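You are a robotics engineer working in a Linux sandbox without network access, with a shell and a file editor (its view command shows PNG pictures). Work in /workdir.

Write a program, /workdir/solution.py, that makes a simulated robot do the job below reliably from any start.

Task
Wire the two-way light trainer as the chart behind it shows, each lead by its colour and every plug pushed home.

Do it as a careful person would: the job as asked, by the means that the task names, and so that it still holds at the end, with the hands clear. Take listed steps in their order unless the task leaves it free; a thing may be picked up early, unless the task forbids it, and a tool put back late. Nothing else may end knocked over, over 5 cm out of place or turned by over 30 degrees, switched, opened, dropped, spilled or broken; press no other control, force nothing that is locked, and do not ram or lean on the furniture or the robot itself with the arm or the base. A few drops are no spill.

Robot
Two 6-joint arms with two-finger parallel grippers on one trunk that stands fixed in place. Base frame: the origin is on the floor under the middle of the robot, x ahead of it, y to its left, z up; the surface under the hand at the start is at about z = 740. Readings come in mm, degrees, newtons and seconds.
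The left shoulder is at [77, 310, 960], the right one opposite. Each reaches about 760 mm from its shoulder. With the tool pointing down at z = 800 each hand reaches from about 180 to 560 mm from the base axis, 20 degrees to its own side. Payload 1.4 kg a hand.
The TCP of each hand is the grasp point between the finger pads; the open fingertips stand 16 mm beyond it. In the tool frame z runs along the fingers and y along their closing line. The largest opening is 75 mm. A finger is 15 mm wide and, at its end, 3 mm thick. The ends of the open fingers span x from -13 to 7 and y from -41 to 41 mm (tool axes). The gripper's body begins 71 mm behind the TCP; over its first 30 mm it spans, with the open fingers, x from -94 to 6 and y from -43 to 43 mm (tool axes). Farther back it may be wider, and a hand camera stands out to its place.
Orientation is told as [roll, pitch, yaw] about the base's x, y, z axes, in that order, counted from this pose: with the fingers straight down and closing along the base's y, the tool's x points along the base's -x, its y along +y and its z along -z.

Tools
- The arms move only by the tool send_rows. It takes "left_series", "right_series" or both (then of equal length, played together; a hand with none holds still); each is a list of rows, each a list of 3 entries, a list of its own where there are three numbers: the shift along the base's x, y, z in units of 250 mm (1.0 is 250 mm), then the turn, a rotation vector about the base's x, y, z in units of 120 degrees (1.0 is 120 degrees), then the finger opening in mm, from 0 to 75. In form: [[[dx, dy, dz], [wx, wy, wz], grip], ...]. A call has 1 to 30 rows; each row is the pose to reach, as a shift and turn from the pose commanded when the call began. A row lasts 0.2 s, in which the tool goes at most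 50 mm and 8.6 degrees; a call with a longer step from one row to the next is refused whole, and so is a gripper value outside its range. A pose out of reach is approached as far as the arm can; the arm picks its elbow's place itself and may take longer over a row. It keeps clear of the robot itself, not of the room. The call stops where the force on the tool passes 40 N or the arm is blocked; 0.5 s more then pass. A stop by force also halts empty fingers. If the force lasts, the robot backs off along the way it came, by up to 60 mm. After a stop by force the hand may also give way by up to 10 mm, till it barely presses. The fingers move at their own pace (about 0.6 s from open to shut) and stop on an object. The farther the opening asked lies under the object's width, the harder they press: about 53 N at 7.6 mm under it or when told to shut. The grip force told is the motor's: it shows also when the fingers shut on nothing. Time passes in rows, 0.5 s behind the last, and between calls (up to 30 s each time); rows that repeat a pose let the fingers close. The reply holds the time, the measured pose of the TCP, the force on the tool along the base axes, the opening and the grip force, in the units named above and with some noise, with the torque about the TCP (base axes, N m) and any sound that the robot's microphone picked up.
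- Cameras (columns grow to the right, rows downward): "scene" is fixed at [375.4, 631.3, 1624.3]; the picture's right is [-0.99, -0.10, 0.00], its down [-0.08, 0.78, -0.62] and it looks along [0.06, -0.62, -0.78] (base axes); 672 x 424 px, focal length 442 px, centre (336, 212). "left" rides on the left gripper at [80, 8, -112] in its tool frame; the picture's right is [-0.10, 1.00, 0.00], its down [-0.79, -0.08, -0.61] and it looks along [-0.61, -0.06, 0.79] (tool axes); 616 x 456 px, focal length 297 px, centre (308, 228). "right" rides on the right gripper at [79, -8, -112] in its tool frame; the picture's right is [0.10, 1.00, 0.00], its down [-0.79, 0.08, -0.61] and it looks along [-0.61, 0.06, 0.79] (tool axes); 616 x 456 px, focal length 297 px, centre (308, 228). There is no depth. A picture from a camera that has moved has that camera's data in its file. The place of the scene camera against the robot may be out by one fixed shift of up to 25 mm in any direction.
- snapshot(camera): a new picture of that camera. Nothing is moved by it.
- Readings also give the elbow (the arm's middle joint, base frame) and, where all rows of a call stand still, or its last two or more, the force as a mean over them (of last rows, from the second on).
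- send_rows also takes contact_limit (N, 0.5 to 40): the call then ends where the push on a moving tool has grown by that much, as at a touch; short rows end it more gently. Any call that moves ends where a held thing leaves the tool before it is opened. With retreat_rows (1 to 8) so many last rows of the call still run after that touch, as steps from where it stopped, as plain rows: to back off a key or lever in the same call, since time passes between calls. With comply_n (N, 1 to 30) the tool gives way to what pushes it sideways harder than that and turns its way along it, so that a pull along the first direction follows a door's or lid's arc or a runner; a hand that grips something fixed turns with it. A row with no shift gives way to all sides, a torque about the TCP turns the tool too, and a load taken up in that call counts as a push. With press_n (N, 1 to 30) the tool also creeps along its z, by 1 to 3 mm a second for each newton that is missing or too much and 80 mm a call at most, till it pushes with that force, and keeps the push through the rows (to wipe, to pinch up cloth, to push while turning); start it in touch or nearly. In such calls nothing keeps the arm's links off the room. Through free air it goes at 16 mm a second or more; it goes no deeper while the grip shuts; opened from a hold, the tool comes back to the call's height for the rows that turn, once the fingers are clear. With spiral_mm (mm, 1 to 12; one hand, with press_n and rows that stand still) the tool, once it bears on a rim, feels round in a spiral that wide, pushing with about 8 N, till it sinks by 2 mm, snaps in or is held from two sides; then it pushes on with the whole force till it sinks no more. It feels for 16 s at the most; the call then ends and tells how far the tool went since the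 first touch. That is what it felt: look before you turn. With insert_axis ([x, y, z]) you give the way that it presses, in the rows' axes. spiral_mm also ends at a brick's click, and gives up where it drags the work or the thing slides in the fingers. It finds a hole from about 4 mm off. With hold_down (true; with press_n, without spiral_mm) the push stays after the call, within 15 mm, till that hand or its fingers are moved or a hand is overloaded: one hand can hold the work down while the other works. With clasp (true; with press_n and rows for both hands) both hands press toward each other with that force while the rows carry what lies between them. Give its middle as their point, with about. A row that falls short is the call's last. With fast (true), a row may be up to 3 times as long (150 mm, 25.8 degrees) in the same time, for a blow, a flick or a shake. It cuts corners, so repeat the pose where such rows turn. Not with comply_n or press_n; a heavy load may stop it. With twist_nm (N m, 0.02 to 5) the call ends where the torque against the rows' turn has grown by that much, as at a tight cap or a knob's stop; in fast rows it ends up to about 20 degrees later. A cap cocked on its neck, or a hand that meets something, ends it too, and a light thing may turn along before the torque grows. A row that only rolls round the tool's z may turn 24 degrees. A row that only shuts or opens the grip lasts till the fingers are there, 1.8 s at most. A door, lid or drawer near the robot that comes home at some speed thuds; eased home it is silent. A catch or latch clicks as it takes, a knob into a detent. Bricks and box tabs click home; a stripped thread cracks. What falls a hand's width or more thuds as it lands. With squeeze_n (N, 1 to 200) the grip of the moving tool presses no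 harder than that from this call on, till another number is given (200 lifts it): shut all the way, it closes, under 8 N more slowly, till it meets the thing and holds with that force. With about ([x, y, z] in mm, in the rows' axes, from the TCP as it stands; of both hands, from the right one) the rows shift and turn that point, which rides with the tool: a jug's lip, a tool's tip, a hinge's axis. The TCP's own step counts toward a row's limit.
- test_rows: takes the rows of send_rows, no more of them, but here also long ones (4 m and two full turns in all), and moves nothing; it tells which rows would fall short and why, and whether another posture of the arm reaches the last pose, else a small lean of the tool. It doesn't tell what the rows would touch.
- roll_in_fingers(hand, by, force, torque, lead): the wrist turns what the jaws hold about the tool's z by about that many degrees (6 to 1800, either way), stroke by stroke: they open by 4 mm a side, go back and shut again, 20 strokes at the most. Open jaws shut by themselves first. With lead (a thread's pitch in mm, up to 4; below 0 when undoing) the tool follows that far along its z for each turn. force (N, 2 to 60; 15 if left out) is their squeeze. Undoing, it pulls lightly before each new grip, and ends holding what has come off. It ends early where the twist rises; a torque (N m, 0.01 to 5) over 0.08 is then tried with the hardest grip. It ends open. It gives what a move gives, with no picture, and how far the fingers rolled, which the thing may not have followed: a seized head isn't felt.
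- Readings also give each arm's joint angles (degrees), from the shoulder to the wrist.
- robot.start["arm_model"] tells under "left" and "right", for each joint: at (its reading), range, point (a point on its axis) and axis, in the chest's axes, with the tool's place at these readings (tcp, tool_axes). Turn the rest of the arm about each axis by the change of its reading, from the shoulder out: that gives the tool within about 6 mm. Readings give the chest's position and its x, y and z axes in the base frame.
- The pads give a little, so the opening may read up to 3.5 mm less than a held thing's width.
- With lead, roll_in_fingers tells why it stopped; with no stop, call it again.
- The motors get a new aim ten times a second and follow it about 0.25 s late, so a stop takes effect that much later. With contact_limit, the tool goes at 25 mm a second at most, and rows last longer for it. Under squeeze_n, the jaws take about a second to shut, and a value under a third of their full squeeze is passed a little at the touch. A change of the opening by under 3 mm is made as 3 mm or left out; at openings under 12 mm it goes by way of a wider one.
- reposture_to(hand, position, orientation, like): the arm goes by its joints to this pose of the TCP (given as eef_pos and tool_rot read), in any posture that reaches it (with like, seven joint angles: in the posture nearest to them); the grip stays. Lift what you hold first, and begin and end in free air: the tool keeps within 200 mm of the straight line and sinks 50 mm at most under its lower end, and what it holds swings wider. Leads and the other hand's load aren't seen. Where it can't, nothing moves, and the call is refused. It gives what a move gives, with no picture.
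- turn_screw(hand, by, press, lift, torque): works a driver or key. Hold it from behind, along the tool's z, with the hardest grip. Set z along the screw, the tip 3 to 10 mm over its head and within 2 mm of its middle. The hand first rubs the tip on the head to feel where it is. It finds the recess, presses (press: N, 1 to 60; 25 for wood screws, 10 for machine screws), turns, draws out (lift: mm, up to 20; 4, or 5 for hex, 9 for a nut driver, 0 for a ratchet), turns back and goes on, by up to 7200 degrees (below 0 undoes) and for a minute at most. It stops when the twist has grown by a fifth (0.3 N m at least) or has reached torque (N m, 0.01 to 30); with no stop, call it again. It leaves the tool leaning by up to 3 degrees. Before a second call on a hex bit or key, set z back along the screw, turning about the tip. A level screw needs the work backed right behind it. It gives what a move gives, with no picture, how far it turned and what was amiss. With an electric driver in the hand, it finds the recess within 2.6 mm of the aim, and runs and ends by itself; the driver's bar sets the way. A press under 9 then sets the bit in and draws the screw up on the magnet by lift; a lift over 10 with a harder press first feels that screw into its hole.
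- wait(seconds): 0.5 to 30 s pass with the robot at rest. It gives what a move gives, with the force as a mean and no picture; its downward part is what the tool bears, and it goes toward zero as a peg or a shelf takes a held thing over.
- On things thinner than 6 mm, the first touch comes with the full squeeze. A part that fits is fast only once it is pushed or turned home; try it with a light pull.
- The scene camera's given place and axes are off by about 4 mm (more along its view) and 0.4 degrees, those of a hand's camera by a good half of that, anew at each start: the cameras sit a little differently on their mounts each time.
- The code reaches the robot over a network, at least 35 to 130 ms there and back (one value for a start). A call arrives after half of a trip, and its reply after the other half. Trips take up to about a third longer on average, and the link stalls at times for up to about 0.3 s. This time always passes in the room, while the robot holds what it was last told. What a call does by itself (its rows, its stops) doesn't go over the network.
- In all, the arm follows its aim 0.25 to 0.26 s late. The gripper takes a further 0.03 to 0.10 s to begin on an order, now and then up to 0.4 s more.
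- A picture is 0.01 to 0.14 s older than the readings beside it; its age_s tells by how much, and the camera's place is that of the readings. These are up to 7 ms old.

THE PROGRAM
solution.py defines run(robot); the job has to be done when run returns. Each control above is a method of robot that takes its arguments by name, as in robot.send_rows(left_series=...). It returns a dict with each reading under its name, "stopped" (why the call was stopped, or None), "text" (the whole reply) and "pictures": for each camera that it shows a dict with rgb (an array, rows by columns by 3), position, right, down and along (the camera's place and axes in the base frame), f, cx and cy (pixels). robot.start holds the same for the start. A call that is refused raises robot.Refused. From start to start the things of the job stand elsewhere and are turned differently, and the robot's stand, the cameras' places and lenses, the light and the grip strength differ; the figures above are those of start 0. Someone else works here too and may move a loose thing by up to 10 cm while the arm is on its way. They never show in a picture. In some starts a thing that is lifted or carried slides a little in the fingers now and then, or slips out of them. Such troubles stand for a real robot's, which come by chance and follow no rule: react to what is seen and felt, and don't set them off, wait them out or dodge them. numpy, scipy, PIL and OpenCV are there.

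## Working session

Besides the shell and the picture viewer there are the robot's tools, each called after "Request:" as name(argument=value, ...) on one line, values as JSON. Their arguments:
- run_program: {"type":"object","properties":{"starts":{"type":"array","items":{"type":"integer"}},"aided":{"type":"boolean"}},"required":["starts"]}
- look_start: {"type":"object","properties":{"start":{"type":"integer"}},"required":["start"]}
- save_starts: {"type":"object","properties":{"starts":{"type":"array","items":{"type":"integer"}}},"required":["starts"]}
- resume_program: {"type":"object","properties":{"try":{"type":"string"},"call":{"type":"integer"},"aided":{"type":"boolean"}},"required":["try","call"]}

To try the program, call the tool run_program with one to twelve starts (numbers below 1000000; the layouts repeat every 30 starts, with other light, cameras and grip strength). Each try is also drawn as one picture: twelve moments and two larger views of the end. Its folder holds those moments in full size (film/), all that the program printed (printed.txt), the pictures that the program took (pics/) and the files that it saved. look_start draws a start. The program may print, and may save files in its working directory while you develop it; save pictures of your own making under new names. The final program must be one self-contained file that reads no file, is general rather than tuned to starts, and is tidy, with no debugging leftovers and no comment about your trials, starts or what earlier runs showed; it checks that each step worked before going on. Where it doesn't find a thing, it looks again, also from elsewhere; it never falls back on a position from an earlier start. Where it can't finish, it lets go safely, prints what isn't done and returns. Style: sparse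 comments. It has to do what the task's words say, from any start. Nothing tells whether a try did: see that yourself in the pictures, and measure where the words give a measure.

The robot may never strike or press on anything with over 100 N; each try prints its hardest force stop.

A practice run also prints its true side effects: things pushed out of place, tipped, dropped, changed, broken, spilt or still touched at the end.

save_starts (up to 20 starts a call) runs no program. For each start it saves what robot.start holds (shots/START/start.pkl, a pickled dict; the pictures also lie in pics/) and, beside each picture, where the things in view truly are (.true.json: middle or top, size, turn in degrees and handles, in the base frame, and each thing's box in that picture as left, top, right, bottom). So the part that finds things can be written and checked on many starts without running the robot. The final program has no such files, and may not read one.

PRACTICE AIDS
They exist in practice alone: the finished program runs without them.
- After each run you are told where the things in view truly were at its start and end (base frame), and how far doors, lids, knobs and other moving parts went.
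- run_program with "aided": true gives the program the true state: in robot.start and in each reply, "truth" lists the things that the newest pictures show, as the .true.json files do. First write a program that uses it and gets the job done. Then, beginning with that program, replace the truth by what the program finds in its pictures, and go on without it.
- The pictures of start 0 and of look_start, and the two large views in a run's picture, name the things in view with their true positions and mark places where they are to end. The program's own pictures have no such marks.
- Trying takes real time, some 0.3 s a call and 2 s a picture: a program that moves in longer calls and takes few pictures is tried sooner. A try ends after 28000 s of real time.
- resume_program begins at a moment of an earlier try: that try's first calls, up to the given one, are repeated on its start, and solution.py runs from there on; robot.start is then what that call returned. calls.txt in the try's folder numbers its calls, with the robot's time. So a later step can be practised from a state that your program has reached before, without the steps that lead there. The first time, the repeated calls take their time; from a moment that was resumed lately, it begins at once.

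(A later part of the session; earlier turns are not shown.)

```bash
cd /workdir/dev && cat p7_job.py | head -n 360
```

```text
CARRY, TRANSIT = TABLE + 120, TABLE + 155
SEATED_SOLIDS = (PLUG_BODY, PLUG_TAIL)
WIGGLE = np.array([(0, 0), (1, 0), (1, 0), (0, 0), (-1, 0), (-1, 0), (0, 0), (0, 1), (0, 1), (0, 0), (0, -1), (0, -1), (0, 0)])
PECKS = (((0, 0.8), (0, 0.8), (0, 3.5), (0, -2)), ((0, 0.8), (0, 0.8), (0, 6), (-2.5, 1), (2.5, 1), (0, -4.5)))
ZONES = np.array([(100, 370, 0), (-85, 330, 0), (-85, 110, 0), (-85, -110, 0), (-85, -330, 0), (100, -370, 0)])

Choice = collections.namedtuple('Choice', 'rank doubt plug plan socket')


def colour_of(socket):
    return next(colour for colour in CHART if socket in CHART[colour])


def round_the_corner(x, y):
    """Stops, in the trainer frame, on the way from a point out into the lane before the panel."""
    if x > -50 and abs(y) > 250:
        side = np.sign(y) * max(abs(y), 335)
        return [(x, side), (LANE + 20, side)]
    return [(LANE + 20, y)] if x > -70 else []


class Job(Rig):
    def __init__(self, robot):
        super().__init__(robot)
        self.panel, self.calibration = Panel(), Calibration(self.arms)
        self.seated, self.loose, self.far_socket, self.crossings = {}, {}, {}, set()
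        self.known, self.pushes = {colour: [] for colour in CHART}, collections.Counter()
        self.planner, self.busy = Planner(self.calibration, self.seated), None

    @property
    def trainer(self):
        return self.calibration.trainer

    def local(self, pose):
        return self.trainer.inv()(pose.p)

    def seated_solids(self):
        return [at_socket(socket, HOME)(solid) for socket in self.seated for solid in SEATED_SOLIDS]

    def rise(self, arm, height):
        tool = arm.tool()
        if tool.p[2] > height - 20:
            return []
        clear = tool.moved(25 * ([0, 0, 1] - tool.R[:, 1] * tool.R[2, 1]))
        return ([arm.solve(clear)] if arm.leeway(clear) > 0 else []) + [arm.over(clear, height)]

    def park(self, arm):
        azimuth = 35 * arm.sign
        place = arm.base + rot_z(azimuth) @ [230, 0, 90]
        if norm(arm.tool().p - place) > 40:
            self.move(arm, *self.rise(arm, TRANSIT), arm.near(place, azimuth, 0), straight=False)

    def travel(self, arm, goal):
        """Brings an empty hand over the top of things to a joint goal."""
        if self.busy is not arm:
            self.park(self.arms[1 - self.arms.index(arm)])
            self.busy = arm
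        tool, goals = arm.tool(goal), []
        if norm((tool.p - arm.tool().p)[:2]) > 30 or np.abs(goal - arm.q)[5] > 25:
            goals = self.rise(arm, TRANSIT)
            if tool.p[2] < TRANSIT - 20:
                goals.append(arm.over(tool, TRANSIT))
        self.move(arm, *goals, goal, straight=False)

    def sight(self, view, held=()):
        """Matches the panel; returns the trainer's pose as it stands to this arm just now."""
        guess = view.camera.seen_from(self.trainer)
        guesses, reach = [guess], (14, 14)
        if self.calibration.count(view.arm) < 2:
            guesses, reach = [guess.at(Pose(guess.pose.p + [dx, 0, 0], rot(turn) @ guess.pose.R))
                              for dx in range(-50, 51, 25) for turn in corners(*[(-5, 0, 5)] * 3)], (90, 40)
        camera, matched, share, covariance = self.panel.locate(view, guesses, reach, self.seated_solids() + list(held))
        dbg('  sight', view.n, view.arm.side, matched, int(100 * share), camera.pose(Calibration.AHEAD) - guess.pose(Calibration.AHEAD), rotvec(camera.pose.R @ guess.pose.R.T))  #DBG
        view.entry['sight'] = (camera.pose.p, camera.pose.R, matched, share)  #DBG
        if matched < 30 or share < 0.65:
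            return None
        self.calibration.add_sighting(view, camera.pose, covariance)
        return view.camera.pose @ camera.pose.inv()

    def trainer_guesses(self):
        def suggested(pictures):
            found = [f for p in pictures for f in yellow_labels(np.asarray(p[0]), p[1])]
            return [pose for _, pose in sorted(found, key=lambda f: f[0])]

        pictures = self.robot.start['pictures']
        for names in (['scene'], SIDES):
            yield from suggested([(pictures[n]['rgb'], stated_camera(pictures[n])) for n in names])
        for arm in self.arms:
            for azimuth in (-40, 0, 40):
                self.travel(arm, arm.near(arm.base + rot_z(azimuth) @ [300, 0, 110], azimuth, 15))
                view = self.look(arm)
                yield from suggested([(view.rgb, view.camera)])

    def calibrate(self, arm):
        middle = np.clip(self.trainer.inv()(arm.base)[1] - 230 * arm.sign, -170, 170)
        views = [View(arm, self.robot.start['pictures'][arm.side])]
        for x, y, z, yaw, tilt, roll in ((-140, 20, 100, -10, 12, 0), (-150, -80, 75, 10, 25, 10), (-120, 110, 110, -45, 15, -10),
                                         (-140, -30, 130, -5, 0, -12), (-100, -40, 60, 0, 25, 0), (-150, 60, 80, 25, 20, 0)):
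            p = self.trainer([x, middle + y * arm.sign, z])
            self.travel(arm, arm.near(p, self.trainer.yaw + yaw * arm.sign, tilt, roll * arm.sign))
            views.append(self.look(arm))
            shift = fingertip_shift(arm, views)
            if shift is not None:
                arm.mount_shift = shift
            dbg('  shift', shift)  #DBG
            self.sight(views[-1])
            if self.calibration.count(arm) >= 5 or len(views) > 3 and not self.calibration.count(arm):
                break
        dbg('calibrated', arm.side, self.calibration.place, arm.errors)  #DBG
        return self.calibration.count(arm) >= 2

    def survey(self):
        for guess in self.trainer_guesses():
            self.calibration.place, self.calibration.records = np.r_[guess.p, guess.yaw], []
            lane = self.trainer([[LANE, y, 0] for y in range(-270, 271, 30)])
            arms = [arm for arm in self.arms if norm(lane - arm.base).min() < 580]
            if any([self.calibrate(arm) for arm in arms]):
                self.planner.arms = [arm for arm in arms if self.calibration.count(arm) >= 4 or self.calibrate(arm)]
                for zone in self.zones():
                    self.inspect(zone, CHART)
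                self.note_crossings()
                return
        raise Setback('the trainer was not found')

    def zones(self, anchor=None):
        start = self.busy.tool().p if anchor is None else self.trainer(cord_root(anchor))
        return sorted(self.trainer(ZONES), key=lambda zone: norm(zone - start))

    def scan(self, arm):
        view = self.look(arm)
        self.view = view  #DBG
        hidden = [self.trainer(solid) for solid in TRAINER_SOLIDS + self.seated_solids()]
        return TableScan(view.rgb, view.camera, view.free, hidden)

    def plugs_in(self, scan, colour, centre, radius):  #DBG
        found, view = scan.plugs(colour, centre, radius), self.view  #DBG
        show = lambda p: str(np.r_[self.local(p)[:2], wrap(p.yaw - self.trainer.yaw)].round().astype(int).tolist()).replace(' ', '')  #DBG
        true = [lying(*(np.array(t['centre']) - 8 * rot_z(t['yaw'] + 90)[:, 0])[:2], t['yaw'] + 90) for t in view.truth or [] if t['name'] == colour + ' plug' and t['centre'][2] < 770]  #DBG
        dbg('  scan', view.n, colour, *[f'{p.score:.2f}/{p.dirt:.2f}@{show(p.pose)}' for p in found], *(['true'] if true else []), *map(show, true))  #DBG
        view.entry.setdefault('scans', []).append((colour, centre, radius, [(p.score, p.pose.p, p.pose.yaw) for p in found]))  #DBG
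        return found  #DBG

    def inspect(self, point, colours=()):
        """Looks down on a part of the table, and brings the map and the known plugs up to date."""
        point, yaw = np.r_[point[:2], TABLE + HALF], self.trainer.yaw
        arm = min(self.planner.arms, key=lambda a: norm(point - a.base) - 120 * (a is self.busy))
        arm.grip = 50
        self.travel(arm, arm.near(np.r_[point[:2], TRANSIT] - 15 * direction(yaw), yaw, 0))
        scan, new = self.scan(arm), []
        self.planner.table.update(scan, self.trainer)
        for colour in colours:
            found = [plug for plug in self.plugs_in(scan, colour, point, 180) if self.plausible(colour, plug.pose)]
            self.known[colour] = found + [
                old for old in self.known[colour] if all(norm(old.pose.p - plug.pose.p) > 25 for plug in found)
                and not (np.abs(old.pose.p - point).max() < 160 and scan.sees(old.pose.p[None, None]))]
            new += found
        return new

    def anchor(self, colour):
        return next((socket for socket in CHART[colour] if socket in self.seated), None)

    def wired(self, colour):
        return set(CHART[colour]) <= set(self.seated)

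    def plausible(self, colour, pose):
        place, anchor = self.local(pose), self.anchor(colour)
        return (place[0] > TABLE_EDGE - 10 and abs(place[1]) < 520
                and (anchor is None or norm(place - cord_root(anchor)) < CORD_LENGTH[colour] + 50))

    def plugs(self, colour, score=0.5):
        return [self.trainer.inv() @ plug.pose for plug in self.known[colour] if plug.score > score]

    def forget(self, colour, pose):
        self.known[colour] = [plug for plug in self.known[colour] if norm(plug.pose.p - pose.p) > 12]

    def openings(self, colour, plug):
        """The sockets that a plug may go to, with costs. A long lead gets no loop if its inner plug takes the near one."""
        sockets = [socket for socket in CHART[colour] if socket not in self.seated]
        if len(sockets) == 1 or colour in SHORT:
            return [(socket, 0) for socket in sockets]
        pin = self.trainer.R.T @ max(self.known[colour], key=lambda other: other.score).pose.R[:, 0]
        far = self.far_socket.setdefault(colour, max(sockets, key=lambda socket: SOCKET_Y[socket] * pin[1]))
        x, y, _ = np.transpose([self.local(plug.pose)] + [other.p for other in self.plugs(colour)])
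        way = x + 0.3 * np.abs(y - SOCKET_Y[far])
        return [(far, 12)] if way[0] < way.max() - 5 else [(sum(sockets) - far, 0)]

    def edge_risk(self, colour, plug):
        """A lead springs open as one plug is lifted, which would push a twin that lies further out off the table."""
        x = min((other.p[0] for other in self.plugs(colour, 0.35)), default=0)
        return 45 * ramp(x, -110, -160) * (x < self.local(plug.pose)[0] - 15)

    def choose(self, colour, anchor):
        """The most promising known plug of a colour, with a socket and a plan for it."""
        choices, landings = [], {}
        for plug in self.known[colour]:
            doubt = 60 * ramp(plug.score, 0.56, 0.3) + 70 * max(0, plug.dirt - 0.08)
            for socket, extra in self.openings(colour, plug):
                plan = self.planner.pick(plug.pose, socket)
                if anchor is None and colour in SHORT and plan.arm:
                    if (plan.arm, socket) not in landings:
                        twin = sum(CHART[colour]) - socket
                        landings[plan.arm, socket] = self.planner.landing(plan.arm, self.planner.holds[0], colour, SOCKET_Y[socket], twin)[0]
                    extra = min(landings[plan.arm, socket], 40) / 2 + self.edge_risk(colour, plug)
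                choices.append(Choice(min(plan.cost, 85) + doubt + extra + 50 * (plug.score < 0.45), doubt, plug, plan, socket))
        return min(choices, key=lambda choice: choice.rank, default=None)

    def find(self, colour, anchor):
        """Looks at the most promising plug, or else further afield, till the choice rests on a new picture."""
        zones, new = self.zones(anchor), []
        for _ in range(14):
            choice = self.choose(colour, anchor)
            if choice and not any(choice.plug is plug for plug in new):
                self.forget(colour, choice.plug.pose)
                new += self.inspect(choice.plug.pose.p, [colour])
            elif zones and (not choice or choice.plug.score < 0.45 or not choice.plan.arm):
                new += self.inspect(zones.pop(0), [colour])
            else:
                return choice
        return None

    def grasp(self, plan, locate, shut):
        """Shuts the fingers on a thing on the table, after a last look from close by; returns where along it they are."""
        arm, target = plan.arm, plan.target
        grasp = target.inv() @ plan.tool
        self.planner.failures.append(plan)
        self.travel(arm, arm.over(plan.tool, plan.tool.p[2] + 70))
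        for _ in range(3):
            self.move(arm, arm.solve((target @ grasp).moved([0, 0, 26])), step=25)
            target = locate(self.scan(arm), target)
            if target is None:
                raise Setback('the lead is not where it was')
            gap = self.set_down(arm, target @ grasp)
            dbg('  touch', target.inv()(arm.tool().p) - grasp.p, 'gap', gap, 'F', arm.force)  #DBG
            if gap > 6.5:
                raise Setback('the fingers stand on something')
            # Where the table is lower than expected, the thing lies further off than it seemed.
            along = target.inv()(arm.tool()([2, 0, 16]) + 1.2 * min(gap, 2) * direction(hand_angles(arm.tool().R)[0]))[0]
            if gap < 3:
                self.calibration.add_touch(arm)
            if gap > -2.5:
                break
        self.planner.table.age()
        self.set_grip(arm, shut)
        dbg('  grip', arm.opening)  #DBG
        self.check_held(arm)
        return along

    def set_down(self, arm, tool):
        """Lowers the fingertips gently onto the table; returns how far above it they seem to be."""
        high, low = arm.solve(tool.moved([0, 0, 22])), arm.solve(tool)
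        lag = self.creep(arm, high, low, 2.5)
        if self.drive(arm, [low + lag + (high - low) * height / 22 for height in (16, 10, 5, 0, -5, -9)]):
            raise Setback('the hand met something on its way down')
        gap = arm.tool()(fingertips(arm.opening))[:, 2].min() - TABLE
        if arm.force[2] > 9.5:
            self.drive(arm, [arm.q + arm.give(arm.q, np.array([0, 0, -5.0]), FINGER_APEX)])
            dbg('    relieved', arm.force, arm.tool()(fingertips(arm.opening))[:, 2].min() - TABLE - gap)  #DBG
        return gap

    def pick(self, colour, plan):
        """Grips a lying plug; returns the tool's pose in the plug's frame."""
        def locate(scan, near):
            for plug in self.plugs_in(scan, colour, near.p, 36):
                x, y, _ = plug.pose.p + 2 * direction(heading(near.p - scan.camera.pose.p))
                turn = wrap(plug.pose.yaw - near.yaw)
                if norm(plug.pose.p - near.p) < 17 and abs(turn) < 48:
                    # A plug that is propped up by its cord seems to turn with the view.
                    return lying(x, y, near.yaw + (turn if abs(turn) < 20 else turn / 2.5))
            return None

        arm = plan.arm
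        arm.grip, arm.load = OPEN + 0.15 * abs(plan.skew), 9.5
        along = self.grasp(plan, locate, 0)
        self.forget(colour, plan.target)
        return grasp_poses(plan.turn, plan.tilt, 0, along, SHUT)

    def tug(self, colour, tug):
        """Draws a plug into the open by its cord."""
        arm = tug.arm
        arm.grip, arm.load = PINCH + tug.skew ** 2 / 250, 0.45
        self.grasp(tug, lambda scan, near: scan.cord(colour, near), 1)
        if arm.opening > 6.5:
            raise Setback('there is more than the cord between the fingers')
        self.known[colour].insert(0, Plug(0.7, tug.spot, 0))
        slackened = tug.goal.moved(10 * direction(heading(tug.target.p - tug.goal.p)))
        self.tow(arm, *[arm.solve(pose) for pose in (arm.tool().moved([0, 0, 25]), tug.goal.moved([0, 0, 25]), slackened)])
        self.let_go(arm)

    def lift(self, arm, hold, colour, anchor):
        """Raises a gripped plug a little and checks how it sits in the fingers."""
        tool = arm.tool()
        self.tow(arm, arm.near(tool.p + [0, 0, 45] + 10 * self.slack(tool, anchor), *hand_angles(tool.R)))
        view = self.look(arm)
        view.entry['hold'] = (hold.p, hold.R); view.entry['colour'] = colour  #DBG
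        dbg('  lifted', view.n, arm.opening, 'stray', [int(100 * cover(view, c, hold)) for c in strangers(colour)])  #DBG
        if arm.opening > 12.8:
            raise Setback('the grip is not clean')
        if backwards(hold):
            return hold
        # The cord of a finished lead may ride along between the fingers.
        if any(cover(view, other, hold) > 0.07 for other in strangers(colour) if not self.wired(other)):
            raise Setback('another cord is between the fingers')
        return fit_hold(view, colour, hold)

    def slack(self, tool, anchor):
        """The way in which a lead with one plug in its socket slackens."""
        if anchor is None:
            return np.zeros(3)
        return direction(heading(self.trainer(cord_root(anchor)) - tool.p))

    def staging(self, goal):
        """The pose in the lane from which a held plug is lowered to a goal."""
        x, y, _ = self.local(goal)
        return Pose(np.r_[self.trainer([min(x, LANE + 20), y, 0])[:2], CARRY], goal.R)

    def carry(self, arm, goal, anchor):
        """Brings the held plug round the trainer's corner and along its front, to above a pose."""
        tool, last = arm.tool(), self.staging(goal)
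        here = self.trainer.inv()(tool.p + 20 * self.slack(tool, anchor))[:2]
        stops = [self.trainer([x, y, 0]) for x, y in [here, *round_the_corner(*here)]]
        if norm((last.p - stops[-1])[:2]) > 150:
            stops.append(0.4 * stops[-1] + 0.6 * last.p)
        yaw, tilt, _ = hand_angles(tool.R)
        self.tow(arm, *[arm.near(np.r_[stop[:2], CARRY], yaw, tilt) for stop in stops], arm.over(last, CARRY))

    def between(self, arm, a, b):
        """Joint goals along the straight way from one pose to another."""
        first, turn = hand_angles(a.R), wrap(hand_angles(b.R) - hand_angles(a.R))
        return [arm.near(a.p + (b.p - a.p) * s, *(first + turn * s)) for s in (1 / 3, 2 / 3, 1)]

    def fly(self, arm, hold, goal, colour, socket, start=None):
        """Carries a lead through the air, and lays its dangling plug in the open on the way down to a goal."""
        cost, spot, rest = self.planner.landing(arm, hold, colour, self.local(goal)[1], sum(CHART[colour]) - socket)
        dbg('  landing', cost, self.local(rest)[:2], wrap(spot.yaw - self.trainer.yaw))  #DBG
        if cost > 500:
            return self.carry(arm, goal, None)
        here, pin, onward = self.local(arm.tool()), spot([PIN, 0, 0]), -spot.R[:, 0]
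        x, y, _ = next((plug([PIN, 0, 0]) for plug in self.plugs(colour, 0.3) if norm(plug.p - here) < 130), here)
        ups = self.between(arm, arm.tool(), aloft(arm, hold, colour, self.trainer([start or max(x, LANE + 15), y, 0])))
        for q in ups if FILM else ():  #DBG
            self.tow(arm, q); self.film(arm); ups = []  #DBG
        self.tow(arm, *ups)
        across = [aloft(arm, hold, colour, point) for point in
                  [self.trainer([*stop, 0]) for stop in round_the_corner(x, y)[-1:]] + [pin - 25 * onward]]
        down = [aloft(arm, hold, colour, pin + ahead * onward, -ahead) for ahead in (-25, 25, 80)]
        for poses in (across, down):
            self.move(arm, *evenly([arm.cmd] + [arm.over(pose, pose.p[2]) for pose in poses]))
            self.check_held(arm)
            self.film(arm)  #DBG
        self.known[colour] = [Plug(0.7, rest, 0)]
        # A long cord is paid out along the lane, past the goal and back.
        last, spare = self.staging(goal), (CORD_LENGTH[colour] - 300) / 2
        beyond = last.moved(spare * self.trainer.R @ [0.2, np.sign(onward @ self.trainer.R[:, 1]), 0.7])
        self.tow(arm, *self.between(arm, down[-1], beyond), *[arm.over(last, CARRY)] * (spare > 0))
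        self.film(arm)  #DBG

    def film(self, arm):  #DBG
        if FILM:  #DBG
```

```bash
cd /workdir/dev && cat p7_job.py | tail -n +361
```

```text
            truth = self.robot.snapshot(camera='scene').get('truth') or []  #DBG
            dbg('   film', self.local(arm.tool()), *[(t['name'][:3], self.trainer.inv()(np.array(t['centre'], float)).round().astype(int).tolist(), round(wrap(t['yaw'] + 90 - self.trainer.yaw))) for t in truth if t['name'] == self.colour + ' plug'])  #DBG

    def bring(self, arm, hold, goal, colour, socket, anchor):
        if anchor is None and colour in SHORT:
            self.fly(arm, hold, goal, colour, socket)
        else:
            self.carry(arm, goal, anchor)

    def lay_down(self, arm, hold, colour, socket, anchor, nearby=False):
        spot = self.planner.resting_place(arm, hold, colour, socket, anchor, nearby)
        tool = spot @ hold
        if not nearby:
            self.bring(arm, hold, tool, colour, socket, anchor)
        elif norm((tool.p - arm.tool().p)[:2]) < 100 and self.local(arm.tool())[0] < -50:
            self.tow(arm, arm.over(tool, max(arm.tool().p[2], tool.p[2] + 40)))
        else:
            self.carry(arm, tool, anchor)
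        self.tow(arm, arm.solve(tool.moved([0, 0, 35])))
        self.set_down(arm, tool)
        self.known[colour].insert(0, Plug(1.0, arm.tool() @ hold.inv(), 0))
        self.let_go(arm)

    def let_go(self, arm):
        self.set_grip(arm, 25)
        self.move(arm, *self.rise(arm, arm.tool().p[2] + 70), step=20)

    def insert(self, way, colour):
        """Starts the held plug in its socket, trying round about where the pin meets the rim."""
        arm, above = way.arm, way.tool(-30, (0, 35))
        self.tow(arm, arm.over(above, above.p[2]), way.aim(-STANDOFF - 10))
        for offsets in PECKS:
            self.move(arm, way.aim(-STANDOFF), step=6)
            self.check_held(arm)
            view = self.look(arm)
            view.entry['hold'] = (way.hold.p, way.hold.R); view.entry['socket'] = way.socket; view.entry['colour'] = colour  #DBG
            way.hold = fit_hold(view, colour, way.hold)
            plug = self.trainer.inv() @ arm.tool() @ way.hold.inv()
            way.frame = self.sight(view, [plug(solid) for solid in SEATED_SOLIDS]) or self.trainer
            dbg('  seen', way.tip(), self.true_plug(view, way.socket))  #DBG
            for i, offset in enumerate(offsets):
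                depth = self.peck(way, offset)
                if depth is None:
                    return
                if i == 0:
                    # Where the pin met the rim tells how far along the camera's line of sight the plug sits.
                    way.hold = Pose(np.clip(depth, -6, 6) * np.array([1, 0, -0.55])) @ way.hold
        raise Setback('the pin does not find the socket')

    def peck(self, way, offset):
        """Tries the pin once; returns None if it has gone in, or else the depth at which it was stopped."""
        arm, self.snapped = way.arm, False
        lag = self.creep(arm, way.aim(-9, 0, offset), way.aim(4, 0, offset), 1.2)
        goals = [way.aim(depth, 0, offset) for depth in (-6, -3, 0, 3, 6, 9)] + [way.aim(10, 2, offset)]
        stopped = self.drive(arm, goals + lag)
        met = way.tip()[0]
        dbg('   met', offset, way.tip(), 'F', arm.force @ way.frame.R)  #DBG
        stopped = stopped or self.drive(arm, [way.aim(met + 7, force) + lag for force in (7, 11, 11)], step=25)
        tried = way.tip()[0]
        dbg('   tried', way.tip(), 'F', arm.force @ way.frame.R)  #DBG
        self.check_held(arm)
        if self.snapped or not stopped and tried - met > 4.4:
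            return None
        self.look(arm)  #DBG
        self.drive(arm, [way.aim(0), way.aim(-STANDOFF - 4)], step=20)
        return tried - 3.7

    def shove(self, way, least=0):
        """Pushes ever harder, rocking the plug, till it snaps in; then eases off and returns its depth."""
        arm, most = way.arm, way.most_force()

        def rock(force, torque):
            stopped = self.drive(arm, [way.push(min(force, most), twist) for twist in torque * WIGGLE], step=25)
            dbg('   push', min(force, most), way.tip(), 'F', arm.force @ way.frame.R, torque, self.snapped)  #DBG
            return stopped

        stopped, force = None, 17
        for force, torque in () if self.snapped else ((17, 0.3), (22, 0.5), (27, 0.5)):
            stopped = rock(force, torque)
            if stopped or self.snapped or force > most:
                break
        snapped = self.snapped
        if snapped and not stopped:
            rock(max(force + 2, 24), 0.4)
        depth = 2.5 + (HOME if snapped else np.clip(way.tip()[0] - FLEX * norm(arm.force), least, HOME))
        self.drive(arm, [way.aim(depth + 2, min(5, norm(arm.force))), way.aim(depth)], DITHER, step=25)
        dbg('   eased', way.tip(), 'F', arm.force @ way.frame.R)  #DBG
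        return self.shove(way) if self.snapped and not snapped else way.tip()[0]

    def press(self, way):
        """Pushes a started plug home and lets go of it; one that does not snap in is noted as loose."""
        arm, depth = way.arm, self.shove(way)
        if not self.snapped and depth < 7:
            self.drive(arm, [way.aim(-5), way.aim(-STANDOFF - 4)], step=15)
            raise Setback('the plug has not gone in')
        self.seated[way.socket], self.pushes[way.socket] = colour_of(way.socket), 0
        if not self.snapped:
            self.loose[way.socket] = np.clip(depth - 2, 9, LATCH)
        self.let_go(arm)

    def approach(self, arm, hold, socket, start=-STANDOFF - 6, margin=0):
        """The best approach to a socket from a depth on, and its cost."""
        for cost, roll in sorted(zip(self.planner.socket_cost(arm, hold[None], socket, start, margin)[:, 0], ROLLS)):
            way = Approach(arm, self.trainer, hold, socket, roll)
            if np.isfinite(cost) and all(self.reaches(arm, way.tool(start, (y, -2))) for y in (-3, 3)):
                return way, cost
        return None, np.inf

    def take_hold(self, socket, depth, lean):
        """Grips a plug that is in its socket, with the hand leaning as nearly as it can by that much."""
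        tilts, alongs = np.transpose([(46, -2), (38, -3), (30, -5), (26, -7), (22, -9), (16, -11)])
        holds = grasp_poses(0, tilts, 0, alongs, SHUT).moved([0, 0, -1.5])
        options = [(cost + abs(tilt - lean), way) for arm in self.planner.arms for i, tilt in enumerate(tilts)
                   for way, cost in [self.approach(arm, holds[i], socket, 4 if lean > 30 else -STANDOFF, -2)] if way]
        if not options:
            raise Setback('no arm reaches the socket')
        _, way = sorted(options, key=lambda option: option[0])[self.pushes[socket] % min(3, len(options))]
        arm = way.arm
        self.pushes[socket] += 1
        dbg('== again', socket, arm.side, _, hand_angles(way.hold.R)[1], way.roll, depth, way.most_force(), self.reply['clock'])  #DBG
        arm.grip, arm.load = OPEN, 9.5
        self.travel(arm, way.aim(depth, offset=way.above(30)))
        view = self.look(arm)
        way.frame = self.sight(view) or self.trainer
        goals = [way.aim(depth, offset=way.above(height)) for height in (22, 16, 10, 5, 0)]
        self.go(arm, goals[1:] + self.creep(arm, goals[0], goals[-1], 2.5))
        self.set_grip(arm, 0)
        self.look(arm)  #DBG
        if not self.holding(arm):
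            if self.pushes[socket] > 5 or not shows(view, way.frame, at_socket(socket, depth), colour_of(socket)):
                del self.seated[socket]
                self.loose.pop(socket, None)
            raise Setback('the plug was not gripped')
        self.loose.pop(socket, None)
        return way

    def press_again(self, socket):
        """Pushes a loose plug on, with the hand leaning far for a harder push."""
        depth = self.loose[socket]
        way, self.snapped = self.take_hold(socket, depth, 46), False
        self.shove(way, min(depth + 1, HOME))
        self.let_go(way.arm)

    def pull(self, way):
        """Pulls ever harder, rocking the plug, till it comes out."""
        arm = way.arm
        for force in np.linspace(8, way.most_force(), 7):
            stopped = self.drive(arm, [way.aim(HOME - FLEX * force, -force, (0, force / 2), twist) for twist in 0.3 * WIGGLE], step=25)
            dbg('   pull', force, way.tip(), 'F', arm.force @ way.frame.R, self.reply.get('heard'))  #DBG
            self.check_held(arm)
            if way.tip()[0] < -FLEX * force - 4:
                del self.seated[way.socket]
                return self.move(arm, *self.rise(arm, CARRY))
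            if stopped:
                break
        self.drive(arm, [way.aim(HOME)], DITHER, step=25)
        raise Setback('the plug does not come out')

    def lay_afresh(self, colour, socket):
        """Fetches a lost plug: pulls its twin out again, lifts the lead by that and lets it down in the open."""
        self.pushes[socket] = 0
        way = self.take_hold(socket, HOME, 26)
        self.pull(way)
        self.planner.failures.clear()
        try:
            self.fly(way.arm, way.hold, way.tool(-STANDOFF), colour, socket, TABLE_EDGE - 5)
        except Setback:
            self.check_held(way.arm)
            self.carry(way.arm, way.tool(-STANDOFF), None)
        self.insert(way, colour)
        self.press(way)

    def true_plug(self, view, socket):  #DBG
        near = [t for t in view.truth or [] if 'plug' in t['name'] and norm(np.array(t['centre']) - view.arm.tool().p) < 35]  #DBG
        return [(np.round(self.trainer.inv()(np.array(t['centre'], float)) - [0, SOCKET_Y[socket], 0], 1).tolist(), round(wrap(t['yaw'] + 90 - self.trainer.yaw)), t['tilt']) for t in near]  #DBG

    def plug_in(self, colour, plan, socket, anchor):
        """Picks a plug up and puts it in its socket, or where it can be taken to there."""
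        arm, hold = plan.arm, self.pick(colour, plan)
        try:
            hold = self.lift(arm, hold, colour, anchor)
            way, cost = self.approach(arm, hold, socket)
            if plan.turn or not way or not plan.direct and cost >= RELAY:
                return self.lay_down(arm, hold, colour, socket, anchor)
            self.bring(arm, hold, way.tool(-STANDOFF), colour, socket, anchor)
            self.insert(way, colour)
            self.press(way)
        except Setback as setback:
            dbg('  setback with plug:', setback)  #DBG
            if self.holding(arm):
                self.lay_down(arm, hold, colour, socket, anchor, nearby=True)
            raise
        self.planner.failures.clear()

    def advance(self, colour):
        """Takes one step towards seating a plug of a lead."""
        dbg('==', colour, self.reply['clock'], sorted(self.seated))  #DBG
        anchor = self.anchor(colour)
        if anchor is not None and len(self.planner.failures) > 5:
            return self.lay_afresh(colour, anchor)
        if anchor is None and colour in SHORT and self.seated:
            middle = np.mean([SOCKET_Y[socket] for socket in CHART[colour]])
            points = self.trainer([[-90, middle + y, 0] for y in (-150, 150)])
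            for point in sorted(points, key=lambda point: norm(point - self.busy.tool().p)):
                self.inspect(point)
        choice = self.find(colour, anchor)
        plan, doubt = (choice.plan, choice.doubt) if choice else (Plan(np.inf, np.inf), 0)
        if choice and plan.arm: dbg(' plan', colour, choice.socket, plan.arm.side, plan.cost, plan.risk, doubt, self.local(plan.target)[:2], wrap(plan.target.yaw - self.trainer.yaw), 'turn/tilt/roll/skew', plan.turn, plan.tilt, plan.roll, plan.skew, plan.direct)  #DBG
        if plan.risk + doubt > 32 + 12 * sum(isinstance(failed, Tug) for failed in self.planner.failures):
            socket = choice.socket if choice else next(socket for socket in CHART[colour] if socket != anchor)
            tug = self.planner.tug(colour, socket, anchor, choice.plug.pose if choice and choice.plug.score > 0.4 else None)
            dbg(' tug', tug.cost, *([tug.arm.side, self.local(tug.target)[:2], self.local(tug.goal)[:2], self.local(tug.spot)[:2], wrap(tug.spot.yaw - self.trainer.yaw)] if tug.arm else []))  #DBG
            if tug.arm and tug.cost < min(plan.cost + doubt + 4, 500 if anchor is None else 85):
                return self.tug(colour, tug)
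        if not plan.arm and anchor is not None:
            return self.lay_afresh(colour, anchor)
        if not plan.arm:
            raise Lost('no plug within reach was found')
        self.plug_in(colour, plan, choice.socket, anchor)
        if colour in LONG and anchor is None:
            self.inspect(self.trainer([-85, 330 * np.sign(SOCKET_Y[choice.socket]), 0]), SHORT)
            self.note_crossings()

    def recover(self):
        """Lets go of what is held, from low over the table where that is free, and draws the hand up."""
        arm = self.busy
        tool = arm.tool()
        x, y, _ = self.local(tool)
        if self.holding(arm) and tool.p[2] > TABLE + 35 and (-170 < x < -55 or x > -170 and abs(y) > 310):
            self.drive(arm, [arm.over(tool, TABLE + 28)], step=15)
        if arm.grip < 25:
            self.set_grip(arm, 25)
        self.drive(arm, self.rise(arm, TRANSIT) or [arm.cmd], step=20)
        if norm(arm.force) < 5:
            arm.allow_for_lag()

    def attempt(self, step, *arguments):
        """Returns False where trying again at once is of no use."""
        try:
            step(*arguments)
        except Setback as setback:
            dbg('  SETBACK', setback)  #DBG
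            self.recover()
            return not isinstance(setback, Lost)
        return True

    def review(self, sockets):
        """Measures how deep three plugs side by side sit, and notes those that are not home."""
        for x, z, tilt in ((-35, 88, 22), (-25, 100, 14)):
            tool = self.trainer @ Pose([x, SOCKET_Y[sockets[1]], z], hand_rotation(0, tilt))
            arm = max(self.planner.arms, key=lambda a: min(a.leeway(tool), 15) + (a is self.busy))
            arm.grip = 75
            self.travel(arm, arm.near(tool.p, *hand_angles(tool.R)))
            view = self.look(arm)
            frame = self.sight(view)
            if frame:
                for socket in set(sockets) & set(self.seated):
                    gap = plug_gap(view, frame, at_socket(socket, HOME), colour_of(socket))
                    dbg('  gap', socket, gap)  #DBG
                    self.loose.pop(socket, None)
                    if gap > 0.65:
                        self.loose[socket] = HOME - gap
                return

    def note_crossings(self):
        self.crossings |= {(short, long) for short in SHORT for long in LONG for plug in self.plugs(short, 0.35)
                           if self.planner.table.touches(short, plug, long)}
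        dbg('crossings', *self.crossings)  #DBG

    def urgency(self, colour):
        """Long leads come early, as others would cover their plugs, but not so that they drag a loose lead along."""
        begun = self.anchor(colour) is not None
        crossed = any(colour in pair and not any(map(self.wired, pair)) for pair in self.crossings)
        if colour in SHORT:
            return 0 if begun else 3 if crossed else 5, abs(sum(SOCKET_Y[socket] for socket in CHART[colour]))
        x, y, _ = np.transpose([plug.p for plug in self.plugs(colour)] or [(0, 600, 0)])
        return 1 if not begun and (crossed or x.max() < -32) else 4 if crossed else 2, np.abs(y).min()

    def missing(self):
        return [socket for socket in range(12) if socket not in self.seated or socket in self.loose]

    def firm_up(self):
        for socket in list(self.loose):
            self.attempt(self.press_again, socket)

    def connect(self):
        self.planner.failures.clear()
        tries = dict.fromkeys(CHART, 9)
        while waiting := [colour for colour in CHART if tries[colour] and not self.wired(colour)]:
            colour = min(waiting, key=self.urgency)
            if ONLY and all(map(self.wired, ONLY)): return  #DBG
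            self.colour = colour  #DBG
            tries[colour] = tries[colour] - 1 if self.attempt(self.advance, colour) else 0
            self.firm_up()

    def wire(self):
        self.survey()
        for _ in range(5):
            self.firm_up()
            self.connect()
            if ONLY: return  #DBG
            for first in range(0, 12, 3):
                self.attempt(self.review, range(first, first + 3))
            if not self.missing():
                return


def run(robot):
    job = Job(robot)
    try:
        job.attempt(job.wire)
        for arm in job.arms:
            job.attempt(job.park, arm)
    except Exception:  #DBG
        print(traceback.format_exc().splitlines()[-1]); dbg(traceback.format_exc()[-(14 if job.reply["clock"] >= LIMIT else 1500):])  #DBG
    pickle.dump((LOG, {**robot.start, 'pictures': {k: {**p, 'rgb': None} for k, p in robot.start['pictures'].items()}}), open('log.pkl', 'wb'))  #DBG
    import resource; dbg('END', job.reply['clock'], job.missing(), 'MB', resource.getrusage(0).ru_maxrss // 1024, 'cpu', time.process_time())  #DBG
    missing = [f'{colour} to socket {socket + 1}' for colour in CHART for socket in CHART[colour] if socket in job.missing()]
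    print('Not done: ' + ', '.join(missing) if missing else 'All plugs are home.')
```

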